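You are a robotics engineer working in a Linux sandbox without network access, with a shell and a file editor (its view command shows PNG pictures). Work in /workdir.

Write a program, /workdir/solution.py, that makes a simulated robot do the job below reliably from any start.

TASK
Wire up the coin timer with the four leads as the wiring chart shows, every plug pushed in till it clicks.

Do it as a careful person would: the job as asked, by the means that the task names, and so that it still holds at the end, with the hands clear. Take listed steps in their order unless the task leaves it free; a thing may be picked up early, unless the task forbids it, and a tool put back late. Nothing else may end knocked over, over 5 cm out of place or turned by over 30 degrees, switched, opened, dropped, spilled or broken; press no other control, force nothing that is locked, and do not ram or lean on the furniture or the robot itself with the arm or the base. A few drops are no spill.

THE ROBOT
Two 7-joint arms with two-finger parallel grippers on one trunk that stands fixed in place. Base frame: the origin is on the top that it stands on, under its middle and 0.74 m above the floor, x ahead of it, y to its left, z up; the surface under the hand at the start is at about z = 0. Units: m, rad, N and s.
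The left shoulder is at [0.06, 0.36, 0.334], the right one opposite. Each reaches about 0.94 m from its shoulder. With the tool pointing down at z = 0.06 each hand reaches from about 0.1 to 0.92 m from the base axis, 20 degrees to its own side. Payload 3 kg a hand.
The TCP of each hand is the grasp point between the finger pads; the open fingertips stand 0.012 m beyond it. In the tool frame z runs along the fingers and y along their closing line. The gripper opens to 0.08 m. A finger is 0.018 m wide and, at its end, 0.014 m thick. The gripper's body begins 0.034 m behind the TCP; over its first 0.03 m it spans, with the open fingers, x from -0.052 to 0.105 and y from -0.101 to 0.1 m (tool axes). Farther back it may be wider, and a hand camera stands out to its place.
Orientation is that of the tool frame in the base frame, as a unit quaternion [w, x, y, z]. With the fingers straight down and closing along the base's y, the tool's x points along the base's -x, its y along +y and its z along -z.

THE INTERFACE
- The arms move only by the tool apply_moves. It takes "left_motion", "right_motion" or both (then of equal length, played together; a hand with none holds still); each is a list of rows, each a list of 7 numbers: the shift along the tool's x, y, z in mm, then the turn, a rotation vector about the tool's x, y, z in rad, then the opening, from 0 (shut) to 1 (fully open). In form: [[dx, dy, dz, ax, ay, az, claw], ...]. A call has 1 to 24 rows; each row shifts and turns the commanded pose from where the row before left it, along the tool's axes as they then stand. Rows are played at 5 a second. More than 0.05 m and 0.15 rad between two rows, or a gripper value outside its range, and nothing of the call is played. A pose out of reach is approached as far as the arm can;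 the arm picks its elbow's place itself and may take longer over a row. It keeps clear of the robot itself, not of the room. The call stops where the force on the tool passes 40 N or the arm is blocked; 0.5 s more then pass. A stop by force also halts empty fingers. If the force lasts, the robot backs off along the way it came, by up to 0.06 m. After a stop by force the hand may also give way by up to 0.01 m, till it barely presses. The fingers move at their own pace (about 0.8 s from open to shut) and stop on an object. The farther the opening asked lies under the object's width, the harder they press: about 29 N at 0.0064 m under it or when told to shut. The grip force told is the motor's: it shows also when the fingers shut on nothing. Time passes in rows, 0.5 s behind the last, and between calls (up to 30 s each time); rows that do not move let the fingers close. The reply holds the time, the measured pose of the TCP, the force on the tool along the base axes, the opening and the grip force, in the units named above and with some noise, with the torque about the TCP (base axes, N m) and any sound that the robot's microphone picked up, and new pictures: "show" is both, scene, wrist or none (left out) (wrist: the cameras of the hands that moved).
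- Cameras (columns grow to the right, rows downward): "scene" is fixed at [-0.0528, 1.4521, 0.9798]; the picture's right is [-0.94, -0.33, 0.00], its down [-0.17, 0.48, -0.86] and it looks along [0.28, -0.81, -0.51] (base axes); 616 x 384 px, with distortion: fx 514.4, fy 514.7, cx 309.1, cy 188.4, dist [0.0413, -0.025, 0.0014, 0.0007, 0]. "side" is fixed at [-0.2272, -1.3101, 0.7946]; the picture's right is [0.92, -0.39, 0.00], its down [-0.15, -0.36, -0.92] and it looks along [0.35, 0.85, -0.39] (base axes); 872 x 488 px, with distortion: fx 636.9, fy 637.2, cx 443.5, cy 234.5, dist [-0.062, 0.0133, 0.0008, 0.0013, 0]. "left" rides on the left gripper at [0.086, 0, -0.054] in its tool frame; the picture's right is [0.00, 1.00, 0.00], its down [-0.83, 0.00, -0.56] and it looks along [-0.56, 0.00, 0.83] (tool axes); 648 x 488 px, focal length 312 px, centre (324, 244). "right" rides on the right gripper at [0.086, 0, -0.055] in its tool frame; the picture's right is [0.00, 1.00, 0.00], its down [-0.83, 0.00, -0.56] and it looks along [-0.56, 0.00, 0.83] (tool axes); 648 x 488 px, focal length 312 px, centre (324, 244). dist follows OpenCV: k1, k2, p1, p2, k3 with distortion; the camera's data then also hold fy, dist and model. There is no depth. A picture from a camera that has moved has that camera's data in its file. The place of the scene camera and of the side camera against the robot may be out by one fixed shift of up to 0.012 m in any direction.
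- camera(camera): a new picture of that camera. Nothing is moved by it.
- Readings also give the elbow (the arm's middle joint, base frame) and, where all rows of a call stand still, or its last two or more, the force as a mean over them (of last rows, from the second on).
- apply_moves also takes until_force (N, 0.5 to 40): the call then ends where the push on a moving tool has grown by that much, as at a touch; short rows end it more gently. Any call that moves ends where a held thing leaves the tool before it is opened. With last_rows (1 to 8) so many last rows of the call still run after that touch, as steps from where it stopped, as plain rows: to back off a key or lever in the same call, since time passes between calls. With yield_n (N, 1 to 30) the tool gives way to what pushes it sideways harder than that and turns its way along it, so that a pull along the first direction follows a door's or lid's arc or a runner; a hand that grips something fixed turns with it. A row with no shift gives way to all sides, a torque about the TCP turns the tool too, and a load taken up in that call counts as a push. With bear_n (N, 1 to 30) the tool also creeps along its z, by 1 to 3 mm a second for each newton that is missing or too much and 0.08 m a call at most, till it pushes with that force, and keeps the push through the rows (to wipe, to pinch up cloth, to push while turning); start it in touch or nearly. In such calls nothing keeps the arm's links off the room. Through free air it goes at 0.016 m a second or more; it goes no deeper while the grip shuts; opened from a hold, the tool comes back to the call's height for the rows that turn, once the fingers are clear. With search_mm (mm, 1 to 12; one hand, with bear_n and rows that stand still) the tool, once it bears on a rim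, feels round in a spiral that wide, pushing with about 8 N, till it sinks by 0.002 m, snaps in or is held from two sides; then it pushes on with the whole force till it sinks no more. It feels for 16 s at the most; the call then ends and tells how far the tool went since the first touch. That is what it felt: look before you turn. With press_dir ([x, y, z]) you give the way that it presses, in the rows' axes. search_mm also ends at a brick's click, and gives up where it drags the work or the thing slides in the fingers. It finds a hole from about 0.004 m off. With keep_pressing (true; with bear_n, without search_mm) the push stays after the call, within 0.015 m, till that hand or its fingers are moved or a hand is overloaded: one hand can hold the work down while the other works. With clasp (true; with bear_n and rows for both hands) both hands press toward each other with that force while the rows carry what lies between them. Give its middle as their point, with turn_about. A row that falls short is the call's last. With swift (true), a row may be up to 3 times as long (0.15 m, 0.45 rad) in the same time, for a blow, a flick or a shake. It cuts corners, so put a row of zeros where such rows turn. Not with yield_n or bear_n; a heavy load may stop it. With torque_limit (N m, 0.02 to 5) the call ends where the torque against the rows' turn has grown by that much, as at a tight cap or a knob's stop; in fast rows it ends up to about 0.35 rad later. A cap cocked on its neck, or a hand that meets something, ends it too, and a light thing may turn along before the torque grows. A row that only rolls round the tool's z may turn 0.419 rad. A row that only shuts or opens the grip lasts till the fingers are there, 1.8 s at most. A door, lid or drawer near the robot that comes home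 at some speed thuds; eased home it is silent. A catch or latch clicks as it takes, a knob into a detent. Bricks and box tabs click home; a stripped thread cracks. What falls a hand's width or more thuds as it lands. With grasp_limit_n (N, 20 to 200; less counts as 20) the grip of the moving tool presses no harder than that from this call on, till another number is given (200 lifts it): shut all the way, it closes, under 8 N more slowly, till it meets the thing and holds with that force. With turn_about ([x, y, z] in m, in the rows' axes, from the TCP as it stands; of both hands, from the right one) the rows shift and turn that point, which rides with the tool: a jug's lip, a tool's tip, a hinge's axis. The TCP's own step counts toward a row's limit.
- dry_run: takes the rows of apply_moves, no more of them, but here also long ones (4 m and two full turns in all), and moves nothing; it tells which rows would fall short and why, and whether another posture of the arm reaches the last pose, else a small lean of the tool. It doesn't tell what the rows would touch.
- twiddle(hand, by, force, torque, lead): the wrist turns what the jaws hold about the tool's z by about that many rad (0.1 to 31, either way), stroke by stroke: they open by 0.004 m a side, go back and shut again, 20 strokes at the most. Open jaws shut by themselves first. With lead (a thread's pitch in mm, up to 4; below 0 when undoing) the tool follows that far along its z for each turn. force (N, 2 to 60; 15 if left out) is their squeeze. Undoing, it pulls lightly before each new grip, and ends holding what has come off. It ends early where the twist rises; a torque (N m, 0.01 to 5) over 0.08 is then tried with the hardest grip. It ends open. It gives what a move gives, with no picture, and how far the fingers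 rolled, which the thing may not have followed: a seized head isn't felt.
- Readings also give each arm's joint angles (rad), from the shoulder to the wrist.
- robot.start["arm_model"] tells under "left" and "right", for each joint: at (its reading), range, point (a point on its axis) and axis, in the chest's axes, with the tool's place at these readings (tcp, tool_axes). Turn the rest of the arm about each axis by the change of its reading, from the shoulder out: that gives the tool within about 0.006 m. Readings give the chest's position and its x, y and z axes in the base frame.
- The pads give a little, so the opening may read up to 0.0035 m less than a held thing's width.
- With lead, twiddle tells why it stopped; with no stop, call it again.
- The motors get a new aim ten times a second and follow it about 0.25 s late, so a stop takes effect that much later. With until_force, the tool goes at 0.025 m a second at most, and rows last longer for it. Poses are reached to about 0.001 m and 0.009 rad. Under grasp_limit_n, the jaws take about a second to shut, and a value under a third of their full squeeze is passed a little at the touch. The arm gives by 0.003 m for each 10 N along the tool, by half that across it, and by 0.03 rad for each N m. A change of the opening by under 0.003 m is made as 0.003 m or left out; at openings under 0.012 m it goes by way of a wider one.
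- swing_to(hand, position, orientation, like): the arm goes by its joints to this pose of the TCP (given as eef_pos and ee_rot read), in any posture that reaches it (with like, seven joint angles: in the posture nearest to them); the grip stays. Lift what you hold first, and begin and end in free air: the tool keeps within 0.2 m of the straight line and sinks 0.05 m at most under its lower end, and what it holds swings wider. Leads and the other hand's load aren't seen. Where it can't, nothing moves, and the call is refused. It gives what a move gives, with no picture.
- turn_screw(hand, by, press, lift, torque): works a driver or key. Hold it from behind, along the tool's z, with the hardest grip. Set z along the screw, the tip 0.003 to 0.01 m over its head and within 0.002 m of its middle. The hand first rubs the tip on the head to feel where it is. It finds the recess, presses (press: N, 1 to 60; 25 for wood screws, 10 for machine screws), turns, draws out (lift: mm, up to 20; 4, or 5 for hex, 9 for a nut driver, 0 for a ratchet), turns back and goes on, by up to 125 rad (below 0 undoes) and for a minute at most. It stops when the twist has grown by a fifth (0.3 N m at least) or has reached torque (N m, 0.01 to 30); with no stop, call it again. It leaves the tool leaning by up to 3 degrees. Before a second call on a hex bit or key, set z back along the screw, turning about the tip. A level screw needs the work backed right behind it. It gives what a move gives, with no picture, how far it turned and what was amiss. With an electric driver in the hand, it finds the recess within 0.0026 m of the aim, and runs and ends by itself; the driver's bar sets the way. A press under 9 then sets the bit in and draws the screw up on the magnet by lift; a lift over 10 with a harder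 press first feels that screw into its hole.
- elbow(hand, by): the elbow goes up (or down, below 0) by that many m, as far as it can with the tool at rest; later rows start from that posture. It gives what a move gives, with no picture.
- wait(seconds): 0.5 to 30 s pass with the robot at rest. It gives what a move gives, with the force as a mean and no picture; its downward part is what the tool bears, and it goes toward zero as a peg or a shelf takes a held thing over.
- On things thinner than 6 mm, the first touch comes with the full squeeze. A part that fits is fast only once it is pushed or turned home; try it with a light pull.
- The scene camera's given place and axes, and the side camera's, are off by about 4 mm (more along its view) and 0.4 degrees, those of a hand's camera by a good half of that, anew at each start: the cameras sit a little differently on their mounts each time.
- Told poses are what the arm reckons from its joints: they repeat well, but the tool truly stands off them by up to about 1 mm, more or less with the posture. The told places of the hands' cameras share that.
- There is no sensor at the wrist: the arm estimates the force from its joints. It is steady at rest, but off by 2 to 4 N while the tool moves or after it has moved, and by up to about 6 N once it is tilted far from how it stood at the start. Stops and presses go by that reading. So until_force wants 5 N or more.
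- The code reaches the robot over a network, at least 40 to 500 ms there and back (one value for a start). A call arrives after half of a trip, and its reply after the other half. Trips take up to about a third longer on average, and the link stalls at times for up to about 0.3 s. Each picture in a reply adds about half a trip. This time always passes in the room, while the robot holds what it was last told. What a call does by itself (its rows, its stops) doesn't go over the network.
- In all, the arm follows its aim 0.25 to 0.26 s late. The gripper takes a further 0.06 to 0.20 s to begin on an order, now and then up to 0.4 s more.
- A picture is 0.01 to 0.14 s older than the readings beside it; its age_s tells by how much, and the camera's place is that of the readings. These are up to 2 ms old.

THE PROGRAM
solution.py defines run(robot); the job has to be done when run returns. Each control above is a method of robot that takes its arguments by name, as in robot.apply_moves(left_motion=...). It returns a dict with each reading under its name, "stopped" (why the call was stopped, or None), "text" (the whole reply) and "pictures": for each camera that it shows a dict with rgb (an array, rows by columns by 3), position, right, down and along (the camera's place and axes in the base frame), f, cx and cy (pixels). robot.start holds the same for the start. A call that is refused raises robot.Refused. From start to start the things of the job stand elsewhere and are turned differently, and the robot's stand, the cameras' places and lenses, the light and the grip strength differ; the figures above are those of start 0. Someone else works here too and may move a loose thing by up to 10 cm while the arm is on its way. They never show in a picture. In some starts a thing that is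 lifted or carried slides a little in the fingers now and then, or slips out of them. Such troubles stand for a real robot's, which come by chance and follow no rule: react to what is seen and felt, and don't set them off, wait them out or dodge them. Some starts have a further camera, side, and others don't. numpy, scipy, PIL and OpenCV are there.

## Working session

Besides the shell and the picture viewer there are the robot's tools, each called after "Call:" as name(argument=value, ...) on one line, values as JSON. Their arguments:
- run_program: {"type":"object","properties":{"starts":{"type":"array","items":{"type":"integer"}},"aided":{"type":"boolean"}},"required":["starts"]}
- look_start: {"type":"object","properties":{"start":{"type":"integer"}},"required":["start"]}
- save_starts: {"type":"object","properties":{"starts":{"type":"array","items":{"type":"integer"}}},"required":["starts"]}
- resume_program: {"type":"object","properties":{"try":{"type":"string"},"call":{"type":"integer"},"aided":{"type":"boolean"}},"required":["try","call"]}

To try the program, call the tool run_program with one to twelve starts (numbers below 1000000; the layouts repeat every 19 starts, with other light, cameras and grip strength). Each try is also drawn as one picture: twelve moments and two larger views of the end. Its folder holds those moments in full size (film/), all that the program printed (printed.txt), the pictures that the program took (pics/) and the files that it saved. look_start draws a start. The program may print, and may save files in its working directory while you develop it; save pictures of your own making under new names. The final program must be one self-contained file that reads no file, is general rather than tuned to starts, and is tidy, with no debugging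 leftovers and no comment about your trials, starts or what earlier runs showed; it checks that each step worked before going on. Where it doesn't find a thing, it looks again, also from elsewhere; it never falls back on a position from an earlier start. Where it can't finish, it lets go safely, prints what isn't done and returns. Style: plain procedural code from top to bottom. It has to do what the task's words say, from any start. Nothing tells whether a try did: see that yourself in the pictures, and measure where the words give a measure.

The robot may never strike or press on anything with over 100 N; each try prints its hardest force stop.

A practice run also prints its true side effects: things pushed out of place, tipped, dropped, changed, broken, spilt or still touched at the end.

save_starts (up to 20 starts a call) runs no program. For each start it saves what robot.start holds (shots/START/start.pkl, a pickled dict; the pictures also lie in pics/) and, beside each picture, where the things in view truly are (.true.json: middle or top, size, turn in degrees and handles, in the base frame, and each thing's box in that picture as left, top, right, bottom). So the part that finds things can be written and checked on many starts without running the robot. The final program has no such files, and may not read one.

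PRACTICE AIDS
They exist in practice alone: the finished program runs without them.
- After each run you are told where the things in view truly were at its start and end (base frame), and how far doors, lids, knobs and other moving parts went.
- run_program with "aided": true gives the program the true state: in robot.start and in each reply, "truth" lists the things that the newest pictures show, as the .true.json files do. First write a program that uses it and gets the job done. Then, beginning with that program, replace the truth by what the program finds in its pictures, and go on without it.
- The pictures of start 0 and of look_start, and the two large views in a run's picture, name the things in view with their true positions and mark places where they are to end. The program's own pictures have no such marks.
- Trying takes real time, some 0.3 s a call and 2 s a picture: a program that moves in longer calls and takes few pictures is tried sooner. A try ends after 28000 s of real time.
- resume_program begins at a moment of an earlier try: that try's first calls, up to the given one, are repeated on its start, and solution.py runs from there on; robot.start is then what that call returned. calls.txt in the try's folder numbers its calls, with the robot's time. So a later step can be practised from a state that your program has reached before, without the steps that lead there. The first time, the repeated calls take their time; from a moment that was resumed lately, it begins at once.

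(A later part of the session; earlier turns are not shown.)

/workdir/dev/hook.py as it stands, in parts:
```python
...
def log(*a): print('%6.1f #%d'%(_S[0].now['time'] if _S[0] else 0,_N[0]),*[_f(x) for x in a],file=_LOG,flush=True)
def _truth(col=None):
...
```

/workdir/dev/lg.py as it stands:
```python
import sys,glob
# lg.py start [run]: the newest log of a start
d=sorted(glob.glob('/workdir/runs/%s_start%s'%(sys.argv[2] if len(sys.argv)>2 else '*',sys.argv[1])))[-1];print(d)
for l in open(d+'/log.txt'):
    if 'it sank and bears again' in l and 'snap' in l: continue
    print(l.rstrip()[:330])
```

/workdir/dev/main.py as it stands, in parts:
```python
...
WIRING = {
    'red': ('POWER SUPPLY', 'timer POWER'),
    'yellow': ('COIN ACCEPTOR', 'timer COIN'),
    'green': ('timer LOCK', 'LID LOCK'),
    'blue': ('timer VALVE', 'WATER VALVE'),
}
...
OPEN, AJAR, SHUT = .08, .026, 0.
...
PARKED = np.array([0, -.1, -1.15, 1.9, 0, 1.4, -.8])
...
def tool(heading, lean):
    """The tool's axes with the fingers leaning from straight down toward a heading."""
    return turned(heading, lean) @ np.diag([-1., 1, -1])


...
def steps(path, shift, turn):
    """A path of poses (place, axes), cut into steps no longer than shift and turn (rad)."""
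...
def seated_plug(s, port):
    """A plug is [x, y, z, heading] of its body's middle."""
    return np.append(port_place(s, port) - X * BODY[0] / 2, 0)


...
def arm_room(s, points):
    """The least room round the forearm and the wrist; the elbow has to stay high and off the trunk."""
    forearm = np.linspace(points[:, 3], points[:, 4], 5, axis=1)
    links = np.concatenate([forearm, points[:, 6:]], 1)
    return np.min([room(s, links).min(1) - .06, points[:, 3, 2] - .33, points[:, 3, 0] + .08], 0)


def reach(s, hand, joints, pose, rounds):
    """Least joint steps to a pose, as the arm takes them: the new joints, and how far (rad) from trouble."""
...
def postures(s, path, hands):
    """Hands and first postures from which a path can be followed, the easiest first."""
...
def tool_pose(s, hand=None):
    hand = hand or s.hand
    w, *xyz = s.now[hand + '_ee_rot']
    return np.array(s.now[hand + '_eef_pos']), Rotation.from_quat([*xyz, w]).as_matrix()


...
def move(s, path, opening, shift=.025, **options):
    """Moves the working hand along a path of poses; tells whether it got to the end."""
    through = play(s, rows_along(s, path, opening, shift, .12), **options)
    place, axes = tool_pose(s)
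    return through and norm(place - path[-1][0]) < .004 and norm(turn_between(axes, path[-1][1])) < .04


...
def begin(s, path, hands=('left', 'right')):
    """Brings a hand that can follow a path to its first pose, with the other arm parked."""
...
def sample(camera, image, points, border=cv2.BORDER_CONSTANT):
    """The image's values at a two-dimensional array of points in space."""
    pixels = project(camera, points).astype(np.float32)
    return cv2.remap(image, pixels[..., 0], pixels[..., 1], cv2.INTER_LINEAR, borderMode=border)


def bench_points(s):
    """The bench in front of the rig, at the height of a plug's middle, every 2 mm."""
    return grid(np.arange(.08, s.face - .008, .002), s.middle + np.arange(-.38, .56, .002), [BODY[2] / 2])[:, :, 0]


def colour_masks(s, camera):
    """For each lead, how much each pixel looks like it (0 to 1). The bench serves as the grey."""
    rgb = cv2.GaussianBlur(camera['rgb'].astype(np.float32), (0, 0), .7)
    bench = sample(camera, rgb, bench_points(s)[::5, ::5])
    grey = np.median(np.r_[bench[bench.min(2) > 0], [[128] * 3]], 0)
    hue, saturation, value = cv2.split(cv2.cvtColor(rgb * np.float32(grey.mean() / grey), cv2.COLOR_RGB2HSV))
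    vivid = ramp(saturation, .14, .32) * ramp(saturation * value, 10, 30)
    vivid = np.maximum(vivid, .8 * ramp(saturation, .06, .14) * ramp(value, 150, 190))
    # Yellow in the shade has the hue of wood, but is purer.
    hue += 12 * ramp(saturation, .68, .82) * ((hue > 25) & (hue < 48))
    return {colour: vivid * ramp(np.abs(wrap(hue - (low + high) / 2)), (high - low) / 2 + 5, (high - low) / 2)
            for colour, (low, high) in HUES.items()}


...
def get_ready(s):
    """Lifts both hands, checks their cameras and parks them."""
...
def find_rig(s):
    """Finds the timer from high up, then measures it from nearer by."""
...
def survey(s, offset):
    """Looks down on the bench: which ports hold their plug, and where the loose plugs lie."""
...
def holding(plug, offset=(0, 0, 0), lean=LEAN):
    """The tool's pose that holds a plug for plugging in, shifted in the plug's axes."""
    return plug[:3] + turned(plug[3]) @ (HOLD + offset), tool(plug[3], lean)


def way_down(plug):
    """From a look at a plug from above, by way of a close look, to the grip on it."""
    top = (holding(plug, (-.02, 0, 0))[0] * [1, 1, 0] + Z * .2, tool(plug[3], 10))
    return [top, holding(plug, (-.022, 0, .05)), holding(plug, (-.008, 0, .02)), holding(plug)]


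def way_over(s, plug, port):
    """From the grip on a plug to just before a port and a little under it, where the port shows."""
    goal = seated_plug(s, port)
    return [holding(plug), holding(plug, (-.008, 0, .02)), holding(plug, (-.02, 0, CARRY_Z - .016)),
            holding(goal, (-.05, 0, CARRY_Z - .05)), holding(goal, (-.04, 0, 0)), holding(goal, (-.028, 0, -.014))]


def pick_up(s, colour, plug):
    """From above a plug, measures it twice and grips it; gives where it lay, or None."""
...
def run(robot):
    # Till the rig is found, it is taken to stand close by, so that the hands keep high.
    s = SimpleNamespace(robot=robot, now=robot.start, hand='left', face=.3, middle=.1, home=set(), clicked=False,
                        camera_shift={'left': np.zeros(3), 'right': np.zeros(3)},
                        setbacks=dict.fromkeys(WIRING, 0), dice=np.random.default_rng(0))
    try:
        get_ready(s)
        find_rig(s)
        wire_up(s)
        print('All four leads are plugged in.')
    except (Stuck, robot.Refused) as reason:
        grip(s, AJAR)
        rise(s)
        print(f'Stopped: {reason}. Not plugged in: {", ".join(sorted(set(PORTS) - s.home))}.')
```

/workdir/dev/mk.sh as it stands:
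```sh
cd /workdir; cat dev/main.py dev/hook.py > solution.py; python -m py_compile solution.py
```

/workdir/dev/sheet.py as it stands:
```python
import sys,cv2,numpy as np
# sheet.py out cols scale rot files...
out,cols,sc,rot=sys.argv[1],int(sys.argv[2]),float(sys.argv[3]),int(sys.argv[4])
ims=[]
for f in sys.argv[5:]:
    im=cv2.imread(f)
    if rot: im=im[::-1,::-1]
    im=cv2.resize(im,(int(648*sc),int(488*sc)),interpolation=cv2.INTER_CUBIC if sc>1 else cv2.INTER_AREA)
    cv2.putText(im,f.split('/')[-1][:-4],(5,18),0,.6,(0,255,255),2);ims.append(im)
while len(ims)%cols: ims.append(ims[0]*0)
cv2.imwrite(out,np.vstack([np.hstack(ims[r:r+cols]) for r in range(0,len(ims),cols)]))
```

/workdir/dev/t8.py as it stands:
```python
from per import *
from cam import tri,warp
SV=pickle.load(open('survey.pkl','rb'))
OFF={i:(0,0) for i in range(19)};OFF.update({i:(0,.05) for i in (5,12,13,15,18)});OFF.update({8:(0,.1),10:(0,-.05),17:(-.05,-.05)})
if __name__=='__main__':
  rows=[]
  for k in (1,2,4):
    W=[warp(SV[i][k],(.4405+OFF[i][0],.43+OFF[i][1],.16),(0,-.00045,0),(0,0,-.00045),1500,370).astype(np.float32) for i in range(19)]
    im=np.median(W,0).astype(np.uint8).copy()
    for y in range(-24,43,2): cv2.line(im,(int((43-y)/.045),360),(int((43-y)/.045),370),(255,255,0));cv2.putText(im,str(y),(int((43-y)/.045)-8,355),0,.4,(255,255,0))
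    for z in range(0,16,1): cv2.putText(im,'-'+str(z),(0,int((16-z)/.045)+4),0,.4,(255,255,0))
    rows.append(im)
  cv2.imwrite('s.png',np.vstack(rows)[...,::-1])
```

```bash
cd /workdir; python dev/lg.py 0 | cut -c1-250 | head -70; ls runs/012_start0/pics | head -60 | tr '\n' ' '
```

```text
/workdir/runs/012_start0
   1.9 #3 camera left True [2.9 -3.0 0.3]
   6.3 #6 camera right True [-0.4 0.4 2.6]
  17.5 #12 timer (0.6578 0.44 0.09)
  20.4 #14 timer (0.8364 0.4405 0.0905)
  23.0 #16 SURVEY home 0 filled 0 (r [400.3 136.0 7.0 -7] [385.7 16.0 7.0 -7]) (y [376.0 -241.0 7.0 4] [358.8 -118.5 7.0 7]) (g [381.0 276.5 7.0 11] [361.7 395.5 7.0 11]) (b [376.2 71.5 7.0 10] [398.7 -46.5 7.0 10])
  23.0 #16   arm 4 ((left [1.96, 0.12, -1.0, 2.39, -0.1, 0.62, 1.22]))
  31.8 #20   swing failed left [-0.05, -0.09, -1.11, 1.9, 0.01, 1.4, -0.81] [1.96, 0.12, -1.0, 2.39, -0.1, 0.62, 1.22]
  47.1 #30   pick [397.5 -45.8 7.0 11] w 15 true (b [396.6 -47.3 7.0 11] 90 14)
  58.6 #33   inhand -0.24 w 15 true [-2.0 0.4 -0.6] 94
  58.6 #33   port [0.0 2.0 -0.3] 0.6398
  64.3 #36   push True [12.7 -1.1 0.5] x -26
  65.5 #37 CONNECT blue [398.7 -46.5 7.0 10] WATER VALVE left True
  71.1 #41 SURVEY home 1 filled 1 (r [398.0 137.3 7.0 -6] [384.0 18.0 7.0 -7]) (y [374.5 -237.0 7.0 2] [357.8 -118.0 7.0 6]) (g [379.0 278.0 7.0 11] [359.3 397.0 7.0 11]) (b [376.8 67.5 7.0 32])
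  71.1 #41    odd (b [375.8 65.3 7.0 32] 89 15)
  71.1 #41   arm 5 ((left [-0.13, -0.3, 1.04, 2.65, 0.14, 0.63, 1.33]))
  83.4 #50   pick [376.8 66.3 7.0 32] w 15 true (b [375.8 65.3 7.0 32] 89 15)
  91.4 #53   inhand -0.26 w 15 true [-0.7 0.2 0.4] 89
  91.4 #53   port [0.0 0.8 -0.8] 0.7377
  97.0 #56   push True [11.7 -0.2 1.2] x -27.2
  98.1 #57 CONNECT blue [376.8 67.5 7.0 32] timer VALVE left True
 103.8 #61 SURVEY home 2 filled 2 (r [398.0 137.7 7.0 -7] [380.5 21.7 7.0 0]) (y [374.5 -236.0 7.0 3]) (g [379.2 278.5 7.0 11] [359.5 397.5 7.0 11])
 103.8 #61    odd (r [382.6 16.2 7.0 -7] 90 14) (y [358.0 -120.4 7.0 7] 90 14)
 103.8 #61   arm 2 ((right [1.62, 0.6, -0.53, 1.69, 0.2, 0.83, 0.87]))
 131.8 #77   pick [380.3 275.3 7.0 9] w 15 true (g [379.0 274.5 7.0 9] 90 14)
 152.8 #81   inhand None w 15 true [-1.1 0.3 1.2] 90
 152.8 #81   laydown
 167.8 #85   ! apply_moves row 10 (right hand): the force on the tool changed by as much as was asked; the commanded pose now   (1.6 -0.1 0.5)
 171.1 #85   move short [-0.3 -0.2 12.8] 0.002024
 172.3 #86 CONNECT green [379.2 278.5 7.0 11] LID LOCK right False
 178.2 #90 SURVEY home 2 filled 2 (r [399.8 136.0 7.0 -7] [382.0 19.2 7.0 0]) (y [375.5 -241.3 7.0 4] [360.0 -120.8 7.0 4]) (g [319.0 228.3 7.0 -17] [337.5 202.0 7.0 22])
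 178.2 #90   arm 3 ((right [2.03, 0.47, -1.01, 2.11, 0.34, 0.73, 0.95]))
 188.1 #98   pick [397.5 135.2 7.0 -7] w 15 true (r [396.6 135.2 7.0 -7] 90 14)
 204.2 #101   inhand -1 w 15 true [-0.9 0.0 -0.6] 93
 204.2 #101   port [0.0 -2.5 -0.5] 0.4206
 210.4 #104   push True [12.6 -0.5 -0.2] x -26.6
 211.6 #105 CONNECT red [399.8 136.0 7.0 -7] POWER SUPPLY right True
 216.0 #108 SURVEY home 3 filled 3 (r [368.5 82.7 7.0 -53]) (y [375.7 -241.5 7.0 5] [360.0 -120.8 7.0 4]) (g [319.0 228.5 7.0 -16] [337.5 202.0 7.0 22])
 216.0 #108 CONNECT red [368.5 82.7 7.0 -53] timer POWER right None
 216.0 #108   arm 0 ()
 216.0 #108 CONNECT yellow [360.0 -120.8 7.0 4] COIN ACCEPTOR right None
 216.0 #108 CONNECT green [337.5 202.0 7.0 22] LID LOCK right None
 216.0 #108 CONNECT yellow [375.7 -241.5 7.0 5] timer COIN right None
 216.0 #108   arm 3 ((right [1.62, 0.45, -0.41, 1.86, -0.0, 0.86, 1.52]))
 218.6 #110   !dry right hand would fall short: row 9 (row 9: the arm would meet the other arm; short by 0.005 m and 0.0 rad; another posture of the arm reaches the last pose)
 218.6 #111   !refused swing_to it found no way there; nothing moved
 218.6 #111   swing failed right [1.59, 0.44, -0.38, 1.86, -0.02, 0.86, 1.54] [2.13, 0.7, -1.02, 1.84, 0.51, 0.95, 1.2]
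 224.1 #115   !refused swing_to it found no way there; nothing moved
 224.1 #115   swing failed right [-0.37, -0.43, 1.47, 1.85, 0.36, 0.94, 1.3] [-1.0, -0.72, 2.11, 1.83, 0.53, 0.95, 1.19]
 224.1 #115 CONNECT green [319.0 228.5 7.0 -16] timer LOCK right None
 224.1 #115   arm 7 ((right [-0.88, -0.63, 1.84, 2.13, 0.76, 0.97, 1.45]))
 241.9 #124 SHIFT red [368.5 82.7 7.0 -53] timer POWER right True
 246.4 #127 SURVEY home 3 filled 3 (r [357.0 140.5 7.0 -30]) (y [375.8 -241.3 7.0 5] [359.0 -120.5 7.0 6]) (g [337.5 202.5 7.0 23] [319.0 228.5 7.0 -16])
 246.4 #127    odd (r [352.8 140.7 7.0 -31] 88 15)
 246.4 #127   arm 3 ((right [-0.92, -0.64, 1.97, 2.05, 0.53, 0.9, 1.3]))
 255.3 #134   pick [354.2 141.0 7.0 -30] w 15 true (r [352.8 140.7 7.0 -31] 88 15)
 263.4 #137   inhand -0.5 w 15 true [0.2 -0.1 0.0] 88
 263.4 #137   port [0.0 -1.0 -0.5] 0.7183
 265.2 #140   ! apply_moves row 5 (right hand): it sank and bears again, or is held from two sides; the commanded pose is now t the right tool went since the first touch: [0.0036, -0.0013, 0.0016] (-0.6 0.4 -0.1)
 273.1 #140   push False [6.0 -0.8 1.8] x -31.9
 273.1 #140   laydown
 277.6 #144   ! apply_moves row 10 (right hand): the force on the tool changed by as much as was asked; the commanded pose now   (1.7 0.1 1.4)
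 281.5 #144   move short [-1.1 0.1 0.4] 0.002242
 282.7 #145 CONNECT red [357.0 140.5 7.0 -30] timer POWER right False
 288.4 #149 SURVEY home 3 filled 3 (r [364.5 156.5 7.0 -18]) (y [375.5 -241.5 7.0 5] [359.2 -118.5 7.0 8]) (g [319.0 228.0 7.0 -17] [337.8 201.8 7.0 22])
 288.4 #149    odd (r [360.7 155.5 8.0 -19] 87 17)
 288.4 #149   arm 0 ()
 288.4 #149 CONNECT yellow [359.2 -118.5 7.0 8] COIN ACCEPTOR right None
 288.4 #149 CONNECT yellow [375.5 -241.5 7.0 5] timer COIN right None
 288.4 #149 CONNECT green [337.8 201.8 7.0 22] LID LOCK right None
000_left.json 000_left.png 000_right.json 000_right.png 000_scene.json 000_scene.png 000_side.json 000_side.png 003_left.json 003_left.png 007_right.json 007_right.png 014_right.json 014_right.png 017_right.json 017_right.png 020_right.json 020_right.png 033_left.json 033_left.png 035_left.json 035_left.png 042_left.json 042_left.png 052_left.json 052_left.png 058_left.json 058_left.png 060_left.json 060_left.png 067_left.json 067_left.png 077_left.json 077_left.png 092_right.json 092_right.png 094_right.json 094_right.png 102_right.json 102_right.png 113_right.json 113_right.png 117_right.json 117_right.png 119_right.json 119_right.png 126_right.json 126_right.png 134_right.json 134_right.png 146_right.json 146_right.png 155_right.json 155_right.png 158_right.json 158_right.png 160_right.json 160_right.png 166_right.json 166_right.png 
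```

```bash
cd /workdir; p=runs/012_start0/pics; python dev/sheet.py dev/s.png 3 0.9 1 $p/020_right.png $p/094_right.png $p/102_right.png $p/113_right.png $p/126_right.png $p/166_right.png
```

```text
(no output)
```

View /workdir/dev/s.png

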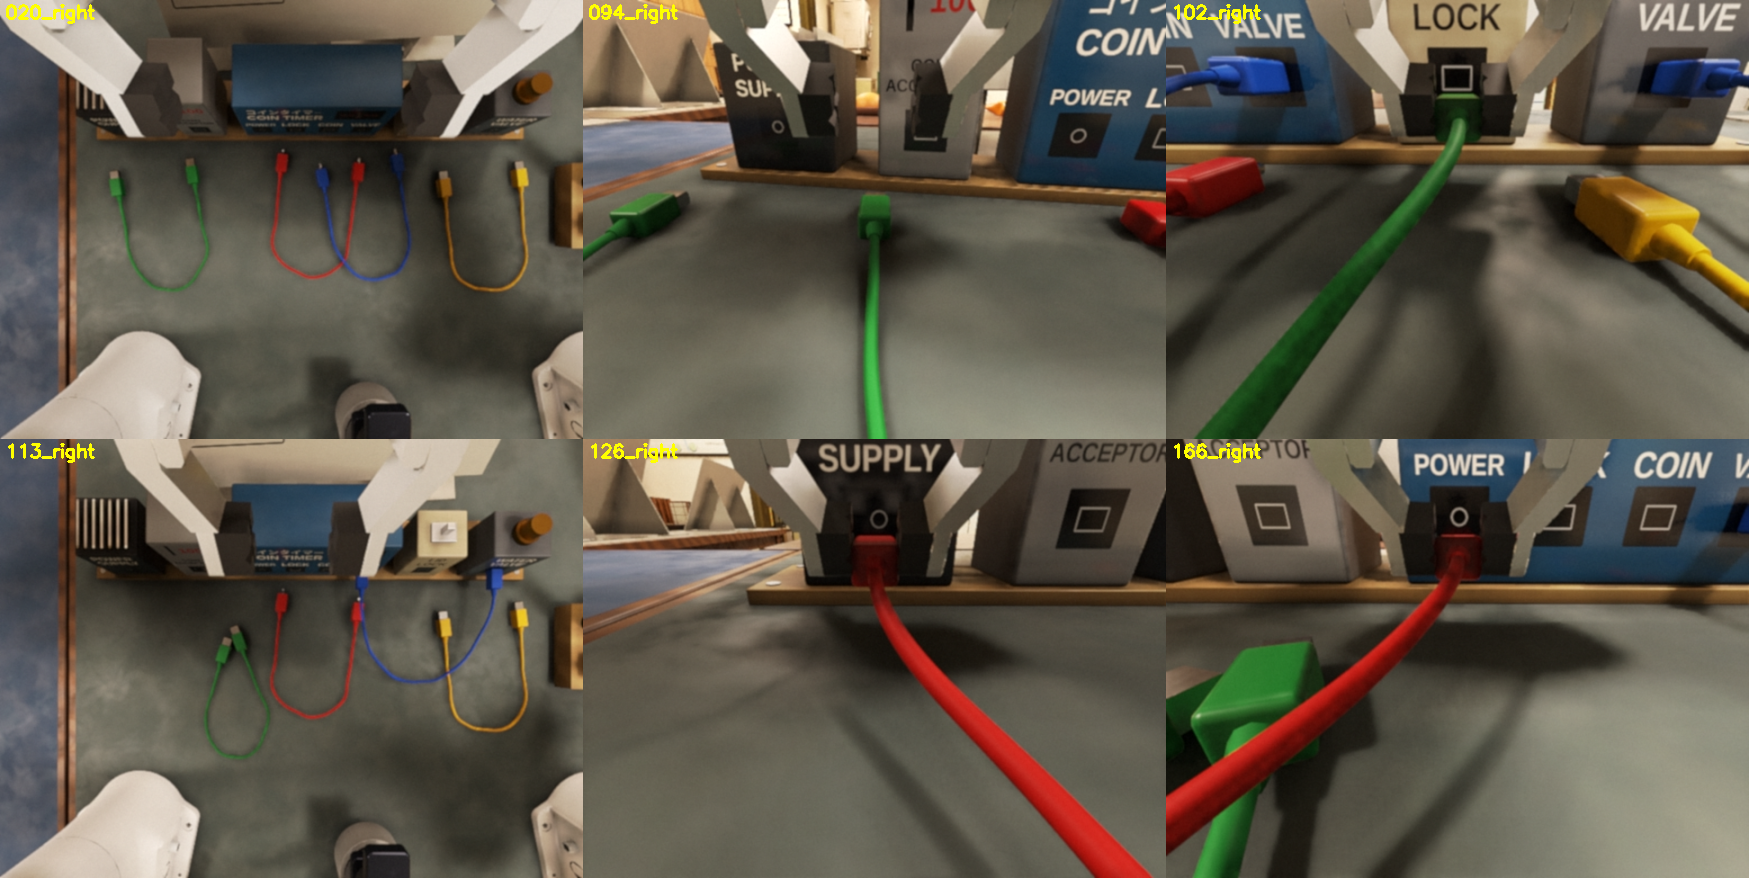

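```bash
cd /workdir; cat > dev/t15.py <<'E'
import sys,json,cv2,numpy as np
sys.path.insert(0,'/workdir/dev')
from main import *
import glob
s=SimpleNamespace(face=.44,middle=.09)
def load(f):
    c=json.load(open(f+'.json'));c={k:(np.array(v) if isinstance(v,list) else v) for k,v in c.items()};c['rgb']=cv2.imread(f+'.png')[...,::-1].copy();return c
if __name__=='__main__':
    c=load('runs/012_start0/pics/102_right');print({k:v for k,v in c.items() if k!='rgb'})
    rgb=cv2.GaussianBlur(c['rgb'].astype(np.float32),(0,0),.7)
    bench=sample(c,rgb,bench_points(s)[::5,::5]);print(np.median(bench[bench.min(2)>0],0))
    m=colour_masks(s,c)
    hsv=cv2.cvtColor(rgb,cv2.COLOR_RGB2HSV)
    for y in range(325,390,6): print(y,[(tuple(int(v) for v in rgb[y,x]),round(float(m['green'][y,x]),1)) for x in (305,315,335,345)])
E
python dev/t15.py
```

```text
{'position': array([ 0.2849, -0.0727,  0.0416]), 'right': array([-1.3e-03,  1.0e+00,  6.0e-04]), 'down': array([ 0.438 , -0.    ,  0.8989]), 'along': array([ 0.8989,  0.0013, -0.438 ]), 'f': 312.1, 'cx': 324.0, 'cy': 244.0, 'age_s': 0.017}
[79.95829  63.594246 40.656097]
325 [((146, 111, 73), 0.0), ((144, 110, 69), 0.0), ((63, 107, 50), 1.0), ((136, 101, 62), 0.0)]
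331 [((25, 44, 17), 0.7), ((27, 54, 18), 1.0), ((35, 64, 27), 1.0), ((41, 45, 22), 0.1)]
337 [((18, 40, 15), 0.7), ((36, 71, 30), 1.0), ((16, 39, 13), 0.7), ((11, 30, 10), 0.5)]
343 [((15, 27, 11), 0.2), ((49, 87, 42), 0.4), ((16, 32, 13), 0.5), ((10, 18, 6), 0.0)]
349 [((16, 27, 12), 0.2), ((47, 84, 38), 1.0), ((14, 26, 9), 0.2), ((8, 14, 4), 0.0)]
355 [((15, 26, 11), 0.2), ((20, 51, 18), 1.0), ((17, 31, 12), 0.3), ((7, 14, 4), 0.0)]
361 [((16, 26, 11), 0.2), ((21, 45, 18), 0.9), ((15, 27, 9), 0.2), ((9, 18, 6), 0.0)]
367 [((16, 29, 11), 0.3), ((19, 36, 15), 0.5), ((15, 27, 11), 0.2), ((10, 22, 7), 0.2)]
373 [((18, 31, 12), 0.3), ((19, 35, 13), 0.4), ((18, 33, 13), 0.4), ((13, 25, 9), 0.2)]
379 [((79, 99, 52), 1.0), ((80, 106, 52), 1.0), ((79, 101, 49), 1.0), ((63, 68, 40), 0.0)]
385 [((7, 10, 1), 0.0), ((28, 35, 16), 0.1), ((28, 34, 17), 0.1), ((6, 5, 3), 0.0)]
```

```bash
cd /workdir; ls shots | tr '\n' ' '; ls shots/0 shots/0/pics; cat dev/t11.py; python - <<'E'
import json,glob
for k in range(19):
    f=glob.glob(f'shots/{k}/**/*.true.json',recursive=True)
    T={}
    for g in f:
        t=json.load(open(g));t=t['things'] if isinstance(t,dict) else t
        for x in t: T[x['name']]=x
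    tm=[x for n,x in T.items() if 'timer' in n]
    if k==0: print(list(T))
    m={5:.14,12:.14,13:.14,15:.14,18:.14,8:.19,10:.04,17:.04}.get(k,.09);fx=.39 if k==17 else .44
    P=sorted([(x['centre'][1]-m,n[0],fx-x['centre'][0],x['yaw']+90) for n,x in T.items() if 'plug' in n],reverse=True)
    print(k,' '.join('%s%+4.0f/%2.0f/%+3.0f'%(c,y*1000,d*1000,(h+180)%360-180) for y,c,d,h in P))
E
```

```text
0 1 10 11 12 13 14 15 16 17 18 2 3 4 5 6 7 8 9 shots/0:
pics
start.pkl

shots/0/pics:
000_left.json
000_left.png
000_left.true.json
000_right.json
000_right.png
000_right.true.json
000_scene.json
000_scene.png
000_scene.true.json
000_side.json
000_side.png
000_side.true.json
import sys;sys.path.insert(0,'/workdir/dev')
from t9 import SV,OFF,truth
from main import *
import time
def prep(c,s):
    c=dict(c);c['grey']=np.log(c['rgb'].astype(np.float32).mean(2)+20);c['masks']=colour_masks(s,c);return c
if __name__=='__main__':
  np.set_printoptions(precision=2,suppress=True,linewidth=170)
  t=time.time();E={};T=[]
  for i in range(19):
    s=SimpleNamespace(face=.4385+OFF[i][0],middle=.09+OFF[i][1])
    o=[]
    for k in (1,2,4):
        c=prep(SV[i][k],s);q,f,m=find_timer(c,np.arange(.3,.6,.004),np.arange(-.2,.4,.002));q2,f,m=find_timer(c,f+np.arange(-.004,.0041,.0005),m+np.arange(-.004,.0041,.0005))
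        o+=[q,q2,(f-s.face)*1000,(m-s.middle)*1000]
    T.append(o)
    for k in (0,3):
        c=prep(SV[i][k],s)
        for col in HUES:
            F=find_plugs(s,c,col);tr=[x for x in truth(i) if x[0]==col]
            if len(F)!=2: print(i,k,col,len(F),F)
            for _,p,h,_ in tr:
                p=p+turned(h)@X*(-.003 if col in FLAT else -.0014)
                if F:
                    g=min(F[:2],key=lambda g:norm(g[:3]-p));e=[*(turned(h).T@(g[:3]-p))[:2]*1000,wrap(g[3]-h),fit_plug([c],col,g)[1]]
                    if abs(e[2])>10 or norm(e[:2])>5: print('bad',i,k,col,np.array(e))
                    else: E.setdefault(col,[]).append(e)
  print(np.mean(T,0),np.std(T,0),np.min(T,0),np.max(T,0),sep='\n')
  for c,e in E.items(): print(c,len(e),np.mean(e,0),np.std(e,0),np.min(e,0)[3])
  print(time.time()-t)
['green lead', 'green plug', 'red lead', 'red plug', 'blue lead', 'blue plug', 'yellow lead', 'yellow plug', 'wiring chart']
0 g+185/58/ +9 r -74/56/ -7 b-137/42/+11 y-329/63/ +7
1 g+105/91/-29 r +50/99/-26 b-125/70/ +1 y-324/164/-30
2 g+236/39/+11 r  -4/114/-11 b -51/60/+18 y-247/50/ -7
3 g +86/58/+13 r +21/101/ +1 b-135/35/+13 y-207/101/-23
4 g +92/97/-16 r +15/101/ +7 b-148/88/ +0 y-295/101/-32
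5 g+221/88/ +8 r +67/97/-26 b -17/93/-33 y-192/52/+40
6 g+226/33/ -7 r +67/27/+13 b-113/122/-21 y-294/170/+18
7 g+196/80/-14 r  -7/131/ +4 b -45/43/+27 y-192/135/ +2
8 g+190/46/ +4 r -87/53/ -3 b-171/46/ +5 y-198/139/ +3
9 g+103/57/ -3 r +70/49/ -1 b-111/148/-22 y-339/33/+11
10 g+236/114/-33 r +38/56/+29 b-154/43/+34 y-334/116/-23
11 g+102/33/+13 r +43/77/+10 b-148/106/-17 y-317/131/ -4
12 g+233/47/+37 r -75/98/-15 b-143/83/-11 y-312/152/ +9
13 g+221/43/+17 r +34/60/+10 b -18/78/+21 y-288/140/ -5
14 g+226/56/+24 r +21/89/-24 b-154/31/ +8 y-364/79/-13
15 g+105/155/-37 r  +5/37/ -3 b-151/100/+10 y-310/115/+16
16 g+203/77/+37 r +18/140/-21 b -25/36/+29 y-321/161/-16
17 g +96/126/+12 r +22/70/+14 b-145/144/-36 y-335/156/-37
18 g+229/44/ -3 r -85/40/+34 b-150/55/+16 y-353/90/-26
```

```bash
cd /workdir; cat dev/t9.py | head -30; python - <<'E'
import json,glob,pickle
import numpy as np
out={}
for k in range(19):
    f=glob.glob(f'shots/{k}/**/*.true.json',recursive=True)
    T={}
    for g in f:
        t=json.load(open(g));t=t['things'] if isinstance(t,dict) else t
        for x in t: T[(x['name'],tuple(x['centre']))]=x
    m={5:.14,12:.14,13:.14,15:.14,18:.14,8:.19,10:.04,17:.04}.get(k,.09);fx=.39 if k==17 else .44
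    P=sorted([(x['centre'][1]-m,n[0][0],fx-x['centre'][0],x['yaw']+90) for n,x in T.items() if 'plug' in n[0]],reverse=True)
    print('%2d'%k,' '.join('%s%+4.0f/%3.0f/%+3.0f'%(c,y*1000,d*1000,(h+180)%360-180) for y,c,d,h in P))
    out[k]=(fx,m,[(n[0].split()[0],np.array([x['centre'][0],x['centre'][1],.007,(x['yaw']+270)%360-180])) for n,x in T.items() if 'plug' in n[0]])
pickle.dump(out,open('dev/layouts.pkl','wb'))
E
```

```text
from per import *
import json
from t8 import SV,OFF
def truth(i):
    T={}
    for c in ('scene','side','left','right'):
        try: d=json.load(open(f'/workdir/shots/{i}/pics/000_{c}.true.json'))
        except: continue
        for t in (d['things'] if isinstance(d,dict) else d):
            if 'plug' in t['name']: T[(t['name'].split()[0],*t['centre'])]=(t['yaw']+90,t['tilt'])
    return [(k[0],np.array(k[1:]),v[0],v[1]) for k,v in T.items()]
if __name__=='__main__':
  D={}
  for i in range(19):
    for k,c in enumerate(SV[i]):
        hsv=cv2.cvtColor(cv2.GaussianBlur(c['rgb'],(0,0),1).astype(np.float32),cv2.COLOR_RGB2HSV)
        o=np.array([*OFF[i],0])
        L=[(n,p+[-.002,0,.007]) for n,p,*_ in truth(i)]+[('timer',o+[.44,.09,.02]),('board',o+[.432,.09,.01]),('table',o+[.3,.22,0]),('table',o+[.41,.32,0]),('bluetable',o+[.35,.55,0]),('edge',o+[.35,.45,0]),('stand',o+[.3,-.3,.03])]
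        for n,p in L:
            u,v=project(c,p)
            if 5<u<640 and 5<v<320: D.setdefault(n,[]).append(hsv[int(v),int(u)])
  for n,a in D.items():
    a=np.array(a);a[:,0]=(a[:,0]+30)%360-30
    print(n,len(a),*[np.percentile(a[:,j],[1,10,50,90,99]).round(2 if j==1 else 0) for j in range(3)])
  print([len(truth(i)) for i in range(19)],sorted({(round(p[2],3),t) for i in range(19) for _,p,_,t in truth(i)}))
 0 g+304/ 78/ +9 g+185/ 58/ +9 r +45/ 42/ -7 b -19/ 65/+11 r -74/ 56/ -7 b-137/ 42/+11 y-210/ 79/ +7 y-329/ 63/ +7
 1 g+210/ 33/-29 r+158/ 46/-26 g+105/ 91/-29 r +50/ 99/-26 b  -5/ 72/ +1 b-125/ 70/ +1 y-220/104/-30 y-324/164/-30
 2 g+354/ 63/+11 g+236/ 39/+11 r+118/113/ -8 b +64/ 95/+18 r  -4/114/-11 b -51/ 60/+18 y-128/ 36/ -7 y-247/ 50/ -7
 3 g+202/ 89/+14 r+141/103/ +1 g +86/ 58/+13 r +21/101/ +1 b -18/ 63/+10 y -90/ 63/-25 b-135/ 35/+13 y-207/101/-23
 4 g+206/ 59/-19 r+143/110/ +9 g +92/ 97/-16 r +15/101/ +7 b -28/ 89/ +0 b-148/ 88/ +0 y-194/ 37/-32 y-295/101/-32
 5 g+340/101/ +6 g+221/ 88/ +8 r+177/ 47/-26 b +84/ 28/-33 r +67/ 97/-26 b -17/ 93/-33 y-100/129/+40 y-192/ 52/+40
 6 g+345/ 18/ -7 g+226/ 33/ -7 r+184/ 53/+13 r +67/ 27/+13 b  -1/ 80/-21 b-113/122/-21 y-180/207/+18 y-294/170/+18
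 7 g+313/ 51/-14 g+196/ 80/-14 r+114/142/ +5 b +61/ 99/+27 r  -7/131/ +4 b -45/ 43/+27 y -72/138/ +1 y-192/135/ +2
 8 g+310/ 55/ +4 g+190/ 46/ +4 r +33/ 48/ -3 b -51/ 55/ +5 y -78/146/ +2 r -87/ 53/ -3 b-171/ 46/ +5 y-198/139/ +3
 9 g+223/ 52/ +0 r+190/ 47/ +0 g+103/ 57/ -3 r +70/ 49/ -1 b  +0/103/-22 b-111/148/-22 y-222/ 57/+11 y-339/ 33/+11
10 g+336/ 49/-33 g+236/114/-33 r+143/114/+29 r +38/ 56/+29 b -54/109/+34 b-154/ 43/+34 y-224/ 68/-23 y-334/116/-23
11 g+219/ 60/+14 r+158/ 80/+10 g+102/ 33/+13 r +43/ 77/+10 b -34/ 71/-17 b-148/106/-17 y-198/124/ -4 y-317/131/ -4
12 g+329/119/+37 g+233/ 47/+37 r +42/ 73/-12 b -26/ 59/-11 r -75/ 98/-15 b-143/ 83/-11 y-194/171/ +9 y-312/152/ +9
13 g+336/ 77/+17 g+221/ 43/+17 r+152/ 81/+10 b +93/123/+20 r +34/ 60/+10 b -18/ 78/+21 y-168/130/ -5 y-288/140/ -5
14 g+338/ 93/+23 g+226/ 56/+24 r+146/ 75/-19 r +21/ 89/-24 b -35/ 47/ +8 b-154/ 31/ +8 y-247/ 52/-13 y-364/ 79/-13
15 g+201/ 83/-37 r+125/ 31/ -3 g+105/155/-37 r  +5/ 37/ -3 b -33/121/+10 b-151/100/+10 y-195/148/+16 y-310/115/+16
16 g+299/149/+37 g+203/ 77/+37 r+130/ 98/-20 b +80/ 93/+29 r +18/140/-21 b -25/ 36/+29 y-205/128/-16 y-321/161/-16
17 g+211/158/+15 r+142/ 53/+10 g +96/126/+12 r +22/ 70/+14 b -46/ 77/-36 b-145/144/-36 y-239/ 84/-37 y-335/156/-37
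18 g+349/ 36/ -3 g+229/ 44/ -3 r  +6/119/+36 b -32/ 79/+19 r -85/ 40/+34 b-150/ 55/+16 y-245/ 38/-26 y-353/ 90/-26
```

```bash
cd /workdir; ls runs/012_start0 runs/012_start0/film; python - <<'E'
import cv2,glob,numpy as np
f=sorted(glob.glob('runs/012_start0/film/*'))
a=cv2.imread('start0/pics/000_side.png');b=cv2.imread(f[3]);print(a.shape,b.shape)
b=cv2.resize(b,(int(b.shape[1]*488/b.shape[0]),488))
cv2.imwrite('dev/s.png',np.hstack([a,b]))
E
```

```text
runs/012_start0:
calls.txt
film
film.png
log.txt
pics
printed.txt
solution.py

runs/012_start0/film:
00_0s.png
01_35s.png
02_75s.png
03_130s.png
04_214s.png
05_305s.png
06_431s.png
07_604s.png
08_800s.png
09_987s.png
10_1156s.png
11_1304s.png
(488, 872, 3) (400, 640, 3)
```

View /workdir/dev/s.png

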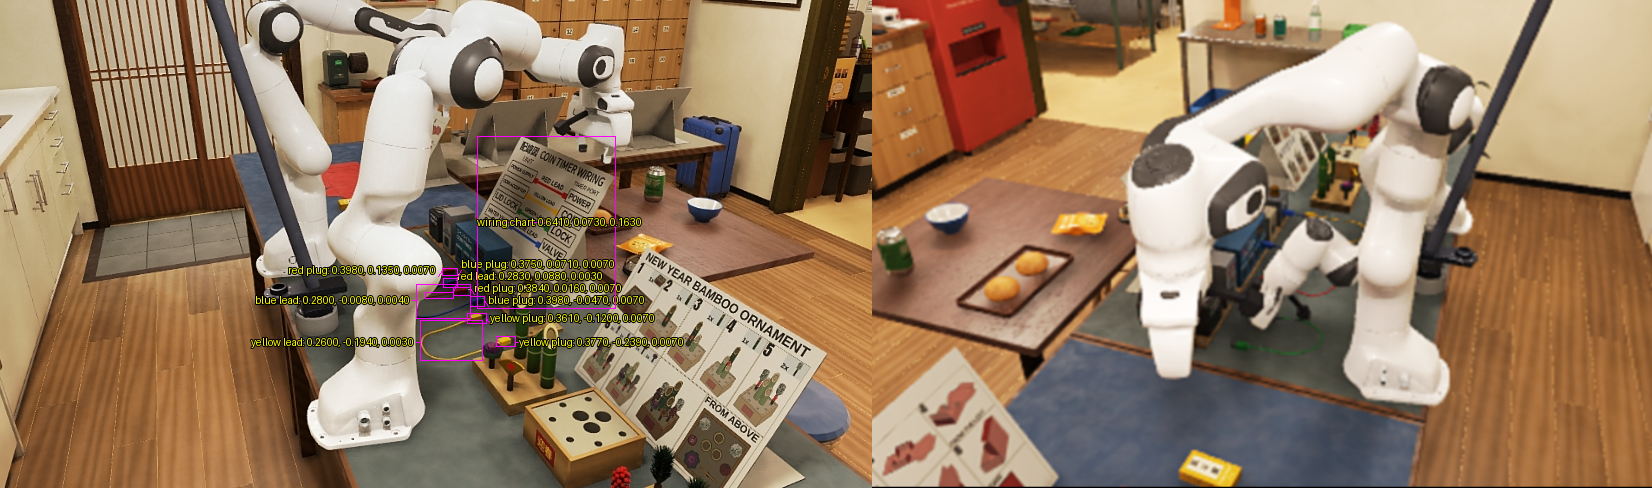

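```bash
cd /workdir; cat > dev/off.py <<'E'
import sys,pickle,numpy as np
sys.path.insert(0,'/workdir/dev')
from main import *
np.set_printoptions(precision=2,suppress=True,linewidth=170)
LAY=pickle.load(open('/workdir/dev/layouts.pkl','rb'))
def state(k=0):
    st=pickle.load(open(f'/workdir/shots/{k}/start.pkl','rb'));st=dict(st)
    now=dict(st);now['left_joint angles']=PARKED;now['right_joint angles']=PARKED
    return SimpleNamespace(robot=SimpleNamespace(start=st),now=now,hand='right',face=LAY[k][0],middle=LAY[k][1],dice=np.random.default_rng(0),home=set(),filled=set(),loose={})
E
cat > dev/t16.py <<'E'
from off import *
from t15 import load
import main
c=load('/workdir/runs/012_start0/pics/020_right')
for u,v,z in ((248,38,.03),(248,62,.04),(220,12,.1),(220,40,.12)):
    r=c['along']+c['right']*(u-324)/312+c['down']*(v-244)/312;print(c['position']+r*(z-c['position'][2])/r[2])
s=state();print(np.array(s.robot.start['arm_model']['right']['range']).T)
plug=np.array([.36,-.12,.007,4]);port='COIN ACCEPTOR'
path=way_down(plug)+way_over(s,plug,port)[1:]+[holding(seated_plug(s,port))]
for n,p in enumerate(path):
    print(n,p[0],[(h,j.round(1).tolist(),round(reach(s,h,j[None],p,1)[1][0],2)) for h,j in postures(s,[p],['right'])[:2]])
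E
cd dev; python t16.py
```

```text
[0.03 0.02 0.03]
[0.07 0.02 0.04]
[0.05 0.   0.1 ]
[0.1  0.01 0.12]
[[-2.86 -1.73 -2.86  0.1  -2.86 -0.58 -3.65]
 [ 2.86  1.73  2.86  3.04  2.86  3.12  2.08]]
0 [ 0.33 -0.12  0.2 ] [('right', [2.0, -1.4, -1.3, 2.8, -1.4, 1.5, 1.6], np.float64(0.25)), ('right', [-1.1, 1.5, 1.8, 2.8, -1.5, 1.6, 1.6], np.float64(0.25))]
1 [ 0.33 -0.12  0.07] [('right', [2.2, 0.7, -1.0, 2.6, 2.4, 0.1, -1.0], np.float64(0.41)), ('right', [-1.3, -0.4, 2.1, 2.6, -2.5, 0.1, -3.0], np.float64(0.39))]
2 [ 0.34 -0.12  0.04] [('right', [1.4, 0.4, -0.7, 2.6, -2.4, 0.2, -3.1], np.float64(0.44)), ('right', [2.2, 0.8, -0.9, 2.6, 2.5, 0.2, -1.0], np.float64(0.41))]
3 [ 0.35 -0.12  0.02] [('right', [1.2, 0.4, -0.4, 2.6, -2.4, 0.3, -3.2], np.float64(0.47)), ('right', [2.1, 0.9, -0.9, 2.5, 2.5, 0.2, -1.0], np.float64(0.38))]
4 [ 0.34 -0.12  0.04] [('right', [1.5, 0.4, -0.7, 2.6, -2.4, 0.2, -3.1], np.float64(0.45)), ('right', [2.2, 0.8, -0.9, 2.6, 2.4, 0.2, -1.0], np.float64(0.39))]
5 [ 0.33 -0.12  0.09] [('right', [2.3, 0.6, -1.0, 2.6, 2.4, -0.0, -1.1], np.float64(0.39)), ('right', [-0.9, -0.6, 2.1, 2.6, 2.4, -0.0, -1.2], np.float64(0.41))]
6 [0.36 0.25 0.09] [('right', [2.0, 1.0, -0.9, 1.8, 0.4, 0.5, 1.1], np.float64(0.67)), ('right', [1.7, 0.8, -0.5, 1.8, -0.3, 0.5, 1.5], np.float64(0.56))]
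7 [0.37 0.25 0.05] [('right', [1.9, 1.1, -0.8, 1.8, 0.4, 0.5, 1.1], np.float64(0.57)), ('right', [1.6, 0.9, -0.5, 1.8, -0.2, 0.4, 1.5], np.float64(0.55))]
8 [0.39 0.25 0.04] [('right', [1.9, 1.1, -0.8, 1.7, 0.5, 0.5, 1.1], np.float64(0.45)), ('right', [1.6, 0.9, -0.5, 1.7, -0.2, 0.4, 1.5], np.float64(0.45))]
9 [0.41 0.25 0.05] [('right', [1.8, 1.1, -0.8, 1.7, 0.5, 0.5, 1.0], np.float64(0.17)), ('right', [1.6, 0.9, -0.5, 1.7, -0.2, 0.4, 1.4], np.float64(0.17))]
```

```bash
cd /workdir/dev; cat > t17.py <<'E'
from off import *
import main,time
def room(s, points):
    x, y, z = np.moveaxis(points - [s.face, s.middle, 0], -1, 0)
    foot = np.hypot(points[..., 0] - .06, np.abs(points[..., 1]) - .36)
    pole = np.hypot(points[..., 0] - .05 + .25 * z, points[..., 1])
    return np.min([
        np.max([-.016 - x, np.abs(y) - .33, z - .011], 0),
        np.max([-x, np.abs(y) - .31, z - .135], 0),
        np.maximum(.08 - x, z - .35),
        np.maximum(y + .374, z - .26),
        np.maximum(.58 - y, z - .35),
        np.maximum(foot - .085, z - .45), pole-.04-.03*(z<.14)], 0)
def arm_room(s, points):
    forearm = np.linspace(points[:, 3], points[:, 4], 5, axis=1)
    links = np.concatenate([forearm, points[:, 6:]], 1)
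    return np.min([room(s, links).min(1) - .06, points[:, 3, 2] - .3, points[:, 3, 0] + .25], 0)
main.room=room;main.arm_room=arm_room
def best(s,path):
    o=''
    for h in ('left','right'):
        r=postures(s,path,[h]);v=0
        if r:
            j=r[0][1][None];v=1
            for p in steps(path,.025,.1):
                j,q=reach(s,h,j,p,3);v=min(v,q[0])
        o+=(h[0]+'%d'%min(9,v*10) if v>0 else '..')
    return o
if __name__=='__main__':
  s=state()
  for name,(tz,tl) in dict(a=(.2,10),b=(.15,25)).items():
    for port in ('COIN ACCEPTOR','LID LOCK'):
        print(name,port)
        for x in (.39,.31):
            o=[]
            for y in ((-.16,-.12,-.08,-.04,0,.05) if port[0]=='C' else (.15,.2,.25,.3,.35,.4)):
                plug=np.array([x,y,.007,0])
                path=[(holding(plug,(-.02,0,0))[0]*[1,1,0]+Z*tz,tool(0,tl))]+way_down(plug)[1:]+way_over(s,plug,port)[1:]+[holding(seated_plug(s,port))]
                o.append(best(s,path))
            print(x,*o)
E
time python t17.py
```

```text
a COIN ACCEPTOR
0.39 .... .... ..r1 ..r1 ..r1 ..r1
0.31 .... .... .... ..r1 ..r1 ..r1
a LID LOCK
0.39 ..r1 ..r1 ..r1 ..r1 ..r1 ....
0.31 ..r1 ..r1 ..r1 ..r1 .... ....
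b COIN ACCEPTOR
0.39 .... .... ..r1 ..r1 ..r1 l1r1
0.31 .... .... .... ..r1 ..r1 ..r1
b LID LOCK
0.39 ..r1 ..r1 ..r1 ..r1 ..r1 ....
0.31 ..r1 ..r1 ..r1 ..r1 .... ....
real	0m8.411s
user	0m8.434s
sys	0m0.086s
```

```bash
cd /workdir; python - <<'E'
import re
p='dev/main.py';t=open(p).read()
t=t.replace('''    foot = np.hypot(points[..., 0] - .06, np.abs(points[..., 1]) - .36)
''','''    foot = np.hypot(points[..., 0] - .06, np.abs(points[..., 1]) - .36)
    pole = np.hypot(points[..., 0] - .05 + .25 * z, points[..., 1])
''').replace('''        np.maximum(foot - .085, z - .45),
''','''        np.maximum(foot - .085, z - .45),
        pole - np.where(z < .14, .07, .04),
''').replace("points[:, 3, 2] - .33, points[:, 3, 0] + .08]","points[:, 3, 2] - .3, points[:, 3, 0] + .22]")
t=t.replace('''    bench = sample(camera, rgb, bench_points(s)[::5, ::5])
    grey = np.median(np.r_[bench[bench.min(2) > 0], [[128] * 3]], 0)
''','''    bench = sample(camera, rgb, bench_points(s)[::5, ::5])
    if camera['position'][2] > .3 and bench.any():
        s.grey[s.hand] = np.median(bench[bench.any(2)], 0) + 1
    grey = s.grey[s.hand]
''')
t=t.replace("'right': np.zeros(3)},","'right': np.zeros(3)}, grey={'left': np.ones(3), 'right': np.ones(3)},")
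open(p,'w').write(t)
E
cat > dev/x1.py <<'E'

def fresh(robot):
    return SimpleNamespace(robot=robot, now=robot.start, hand='left', face=.3, middle=.1, home=set(), clicked=False,
                        camera_shift={'left': np.zeros(3), 'right': np.zeros(3)},grey={'left': np.ones(3), 'right': np.ones(3)},
                        setbacks=dict.fromkeys(WIRING, 0), dice=np.random.default_rng(0))
def shot(s,tag,col):
    r=s.robot.camera(camera='scene');T=r['truth'];T=T['things'] if isinstance(T,dict) else T
    cv2.imwrite('x_%s.png'%tag,r['pictures']['scene']['rgb'][...,::-1])
    a=_truth(col)
    r=s.robot.camera(camera=s.hand);cv2.imwrite('h_%s.png'%tag,r['pictures'][s.hand]['rgb'][...,::-1])
    b=_truth(col)
    log(tag,tool_pose(s)[0],*(a if len(a)>len(b) else b))
def _run(robot):
    s=fresh(robot);get_ready(s);find_rig(s);survey(s,np.zeros(3))
    plug=min(s.loose['green'],key=lambda p:p[1])
    up=(np.array([.4,.25,.4]),tool(0,30))
    assert begin(s,way_down(plug)+[holding(plug,(-.03,0,.1)),up],['right'])
    lay=pick_up(s,'green',plug)
    move(s,[holding(lay,(-.008,0,.02)),holding(lay,(-.03,0,.1)),(np.array([.36,.3,.25]),tool(0,30))],SHUT,.02);shot(s,'0','green')
    move(s,[up],SHUT,.02);shot(s,'1','green')
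    s.now=robot.wait(seconds=2);shot(s,'2','green')
    P=lambda x,y,z,h=0,l=30:(np.array([x,y,z]),tool(h,l))
    move(s,[P(.43,.26,.36)],SHUT,.01);shot(s,'3','green')
    move(s,[P(.43,.26,.32)],SHUT,.01);shot(s,'4','green')
    move(s,[P(.39,.26,.28),P(.33,.26,.2)],SHUT,.015);shot(s,'5','green')
    move(s,[P(.3,.18,.12)],SHUT,.015);shot(s,'6','green')
    move(s,[P(.33,.114,.08),P(.39,.114,.05)],SHUT,.015);shot(s,'7','green')
    move(s,[P(.33,.114,.1),P(.38,.26,.4),P(.4,.26,.34)],SHUT,.02);shot(s,'8','green')
    move(s,[P(.38,.22,.29),P(.33,.14,.2)],SHUT,.015);shot(s,'9','green')
    move(s,[P(.33,.1,.1),P(.39,.114,.05)],SHUT,.015);shot(s,'a','green')
E
cat dev/main.py dev/hook.py dev/x1.py > solution.py; python -c "
import json;t=json.load(open('shots/0/pics/000_side.true.json'));t=t['things'] if isinstance(t,dict) else t;print(t[0],t[1])"
```

```text
{'name': 'green lead', 'centre': [0.263, 0.317, 0.003], 'corners': [[0.359, 0.272, 0.007], [0.339, 0.39, 0.007], [0.205, 0.343, 0.002], [0.213, 0.276, 0.002]], 'top_z': 0.007} {'name': 'green plug', 'centre': [0.362, 0.394, 0.007], 'size': [0.016, 0.014, 0.05], 'yaw': -81.0, 'tilt': 90, 'foot_top_z': [0.0, 0.014]}
```

Call:
run_program(starts=[0], aided=true)

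```text
start 0: the program ran to its end; ended at 69 s after 58 calls; force stops 0; side effects: rig green lead b is still touched; picture: runs/013_start0/film.png
truly, at the start (base frame, m): green lead middle [0.263, 0.317, 0.003]; green plug middle [0.362, 0.394, 0.007], turned -81.0 degrees; green plug middle [0.382, 0.275, 0.007], turned -81.0 degrees; red lead middle [0.283, 0.088, 0.003]; red plug middle [0.398, 0.135, 0.007], turned -97.0 degrees; red plug middle [0.384, 0.016, 0.007], turned -97.0 degrees; blue lead middle [0.28, -0.008, 0.004]; blue plug middle [0.375, 0.071, 0.007], turned -79.0 degrees; blue plug middle [0.398, -0.047, 0.007], turned -79.0 degrees; yellow lead middle [0.26, -0.194, 0.003]; yellow plug middle [0.361, -0.12, 0.007], turned -83.0 degrees; yellow plug middle [0.377, -0.239, 0.007], turned -83.0 degrees; wiring chart middle [0.641, 0.073, 0.163], turned -87.0 degrees
truly, at the end (base frame, m): green lead middle [0.262, 0.126, 0.01]; green plug middle [0.315, 0.215, 0.007], turned -71.0 degrees; green plug middle [0.405, 0.115, 0.041], turned -90.0 degrees; red lead middle [0.283, 0.086, 0.003]; red plug middle [0.399, 0.129, 0.007], turned -98.0 degrees; red plug middle [0.384, 0.016, 0.007], turned -97.0 degrees; blue lead middle [0.28, -0.008, 0.004]; blue plug middle [0.375, 0.071, 0.007], turned -79.0 degrees; blue plug middle [0.398, -0.047, 0.007], turned -79.0 degrees; yellow lead middle [0.26, -0.194, 0.003]; yellow plug middle [0.361, -0.12, 0.007], turned -83.0 degrees; yellow plug middle [0.377, -0.239, 0.007], turned -83.0 degrees; wiring chart middle [0.641, 0.073, 0.163], turned -87.0 degrees; chestnut jelly bar middle [0.29, 0.74, 0.012], turned -95.0 degrees; tall bamboo middle [0.365, -0.33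, 0.099], turned -55.0 degrees
```

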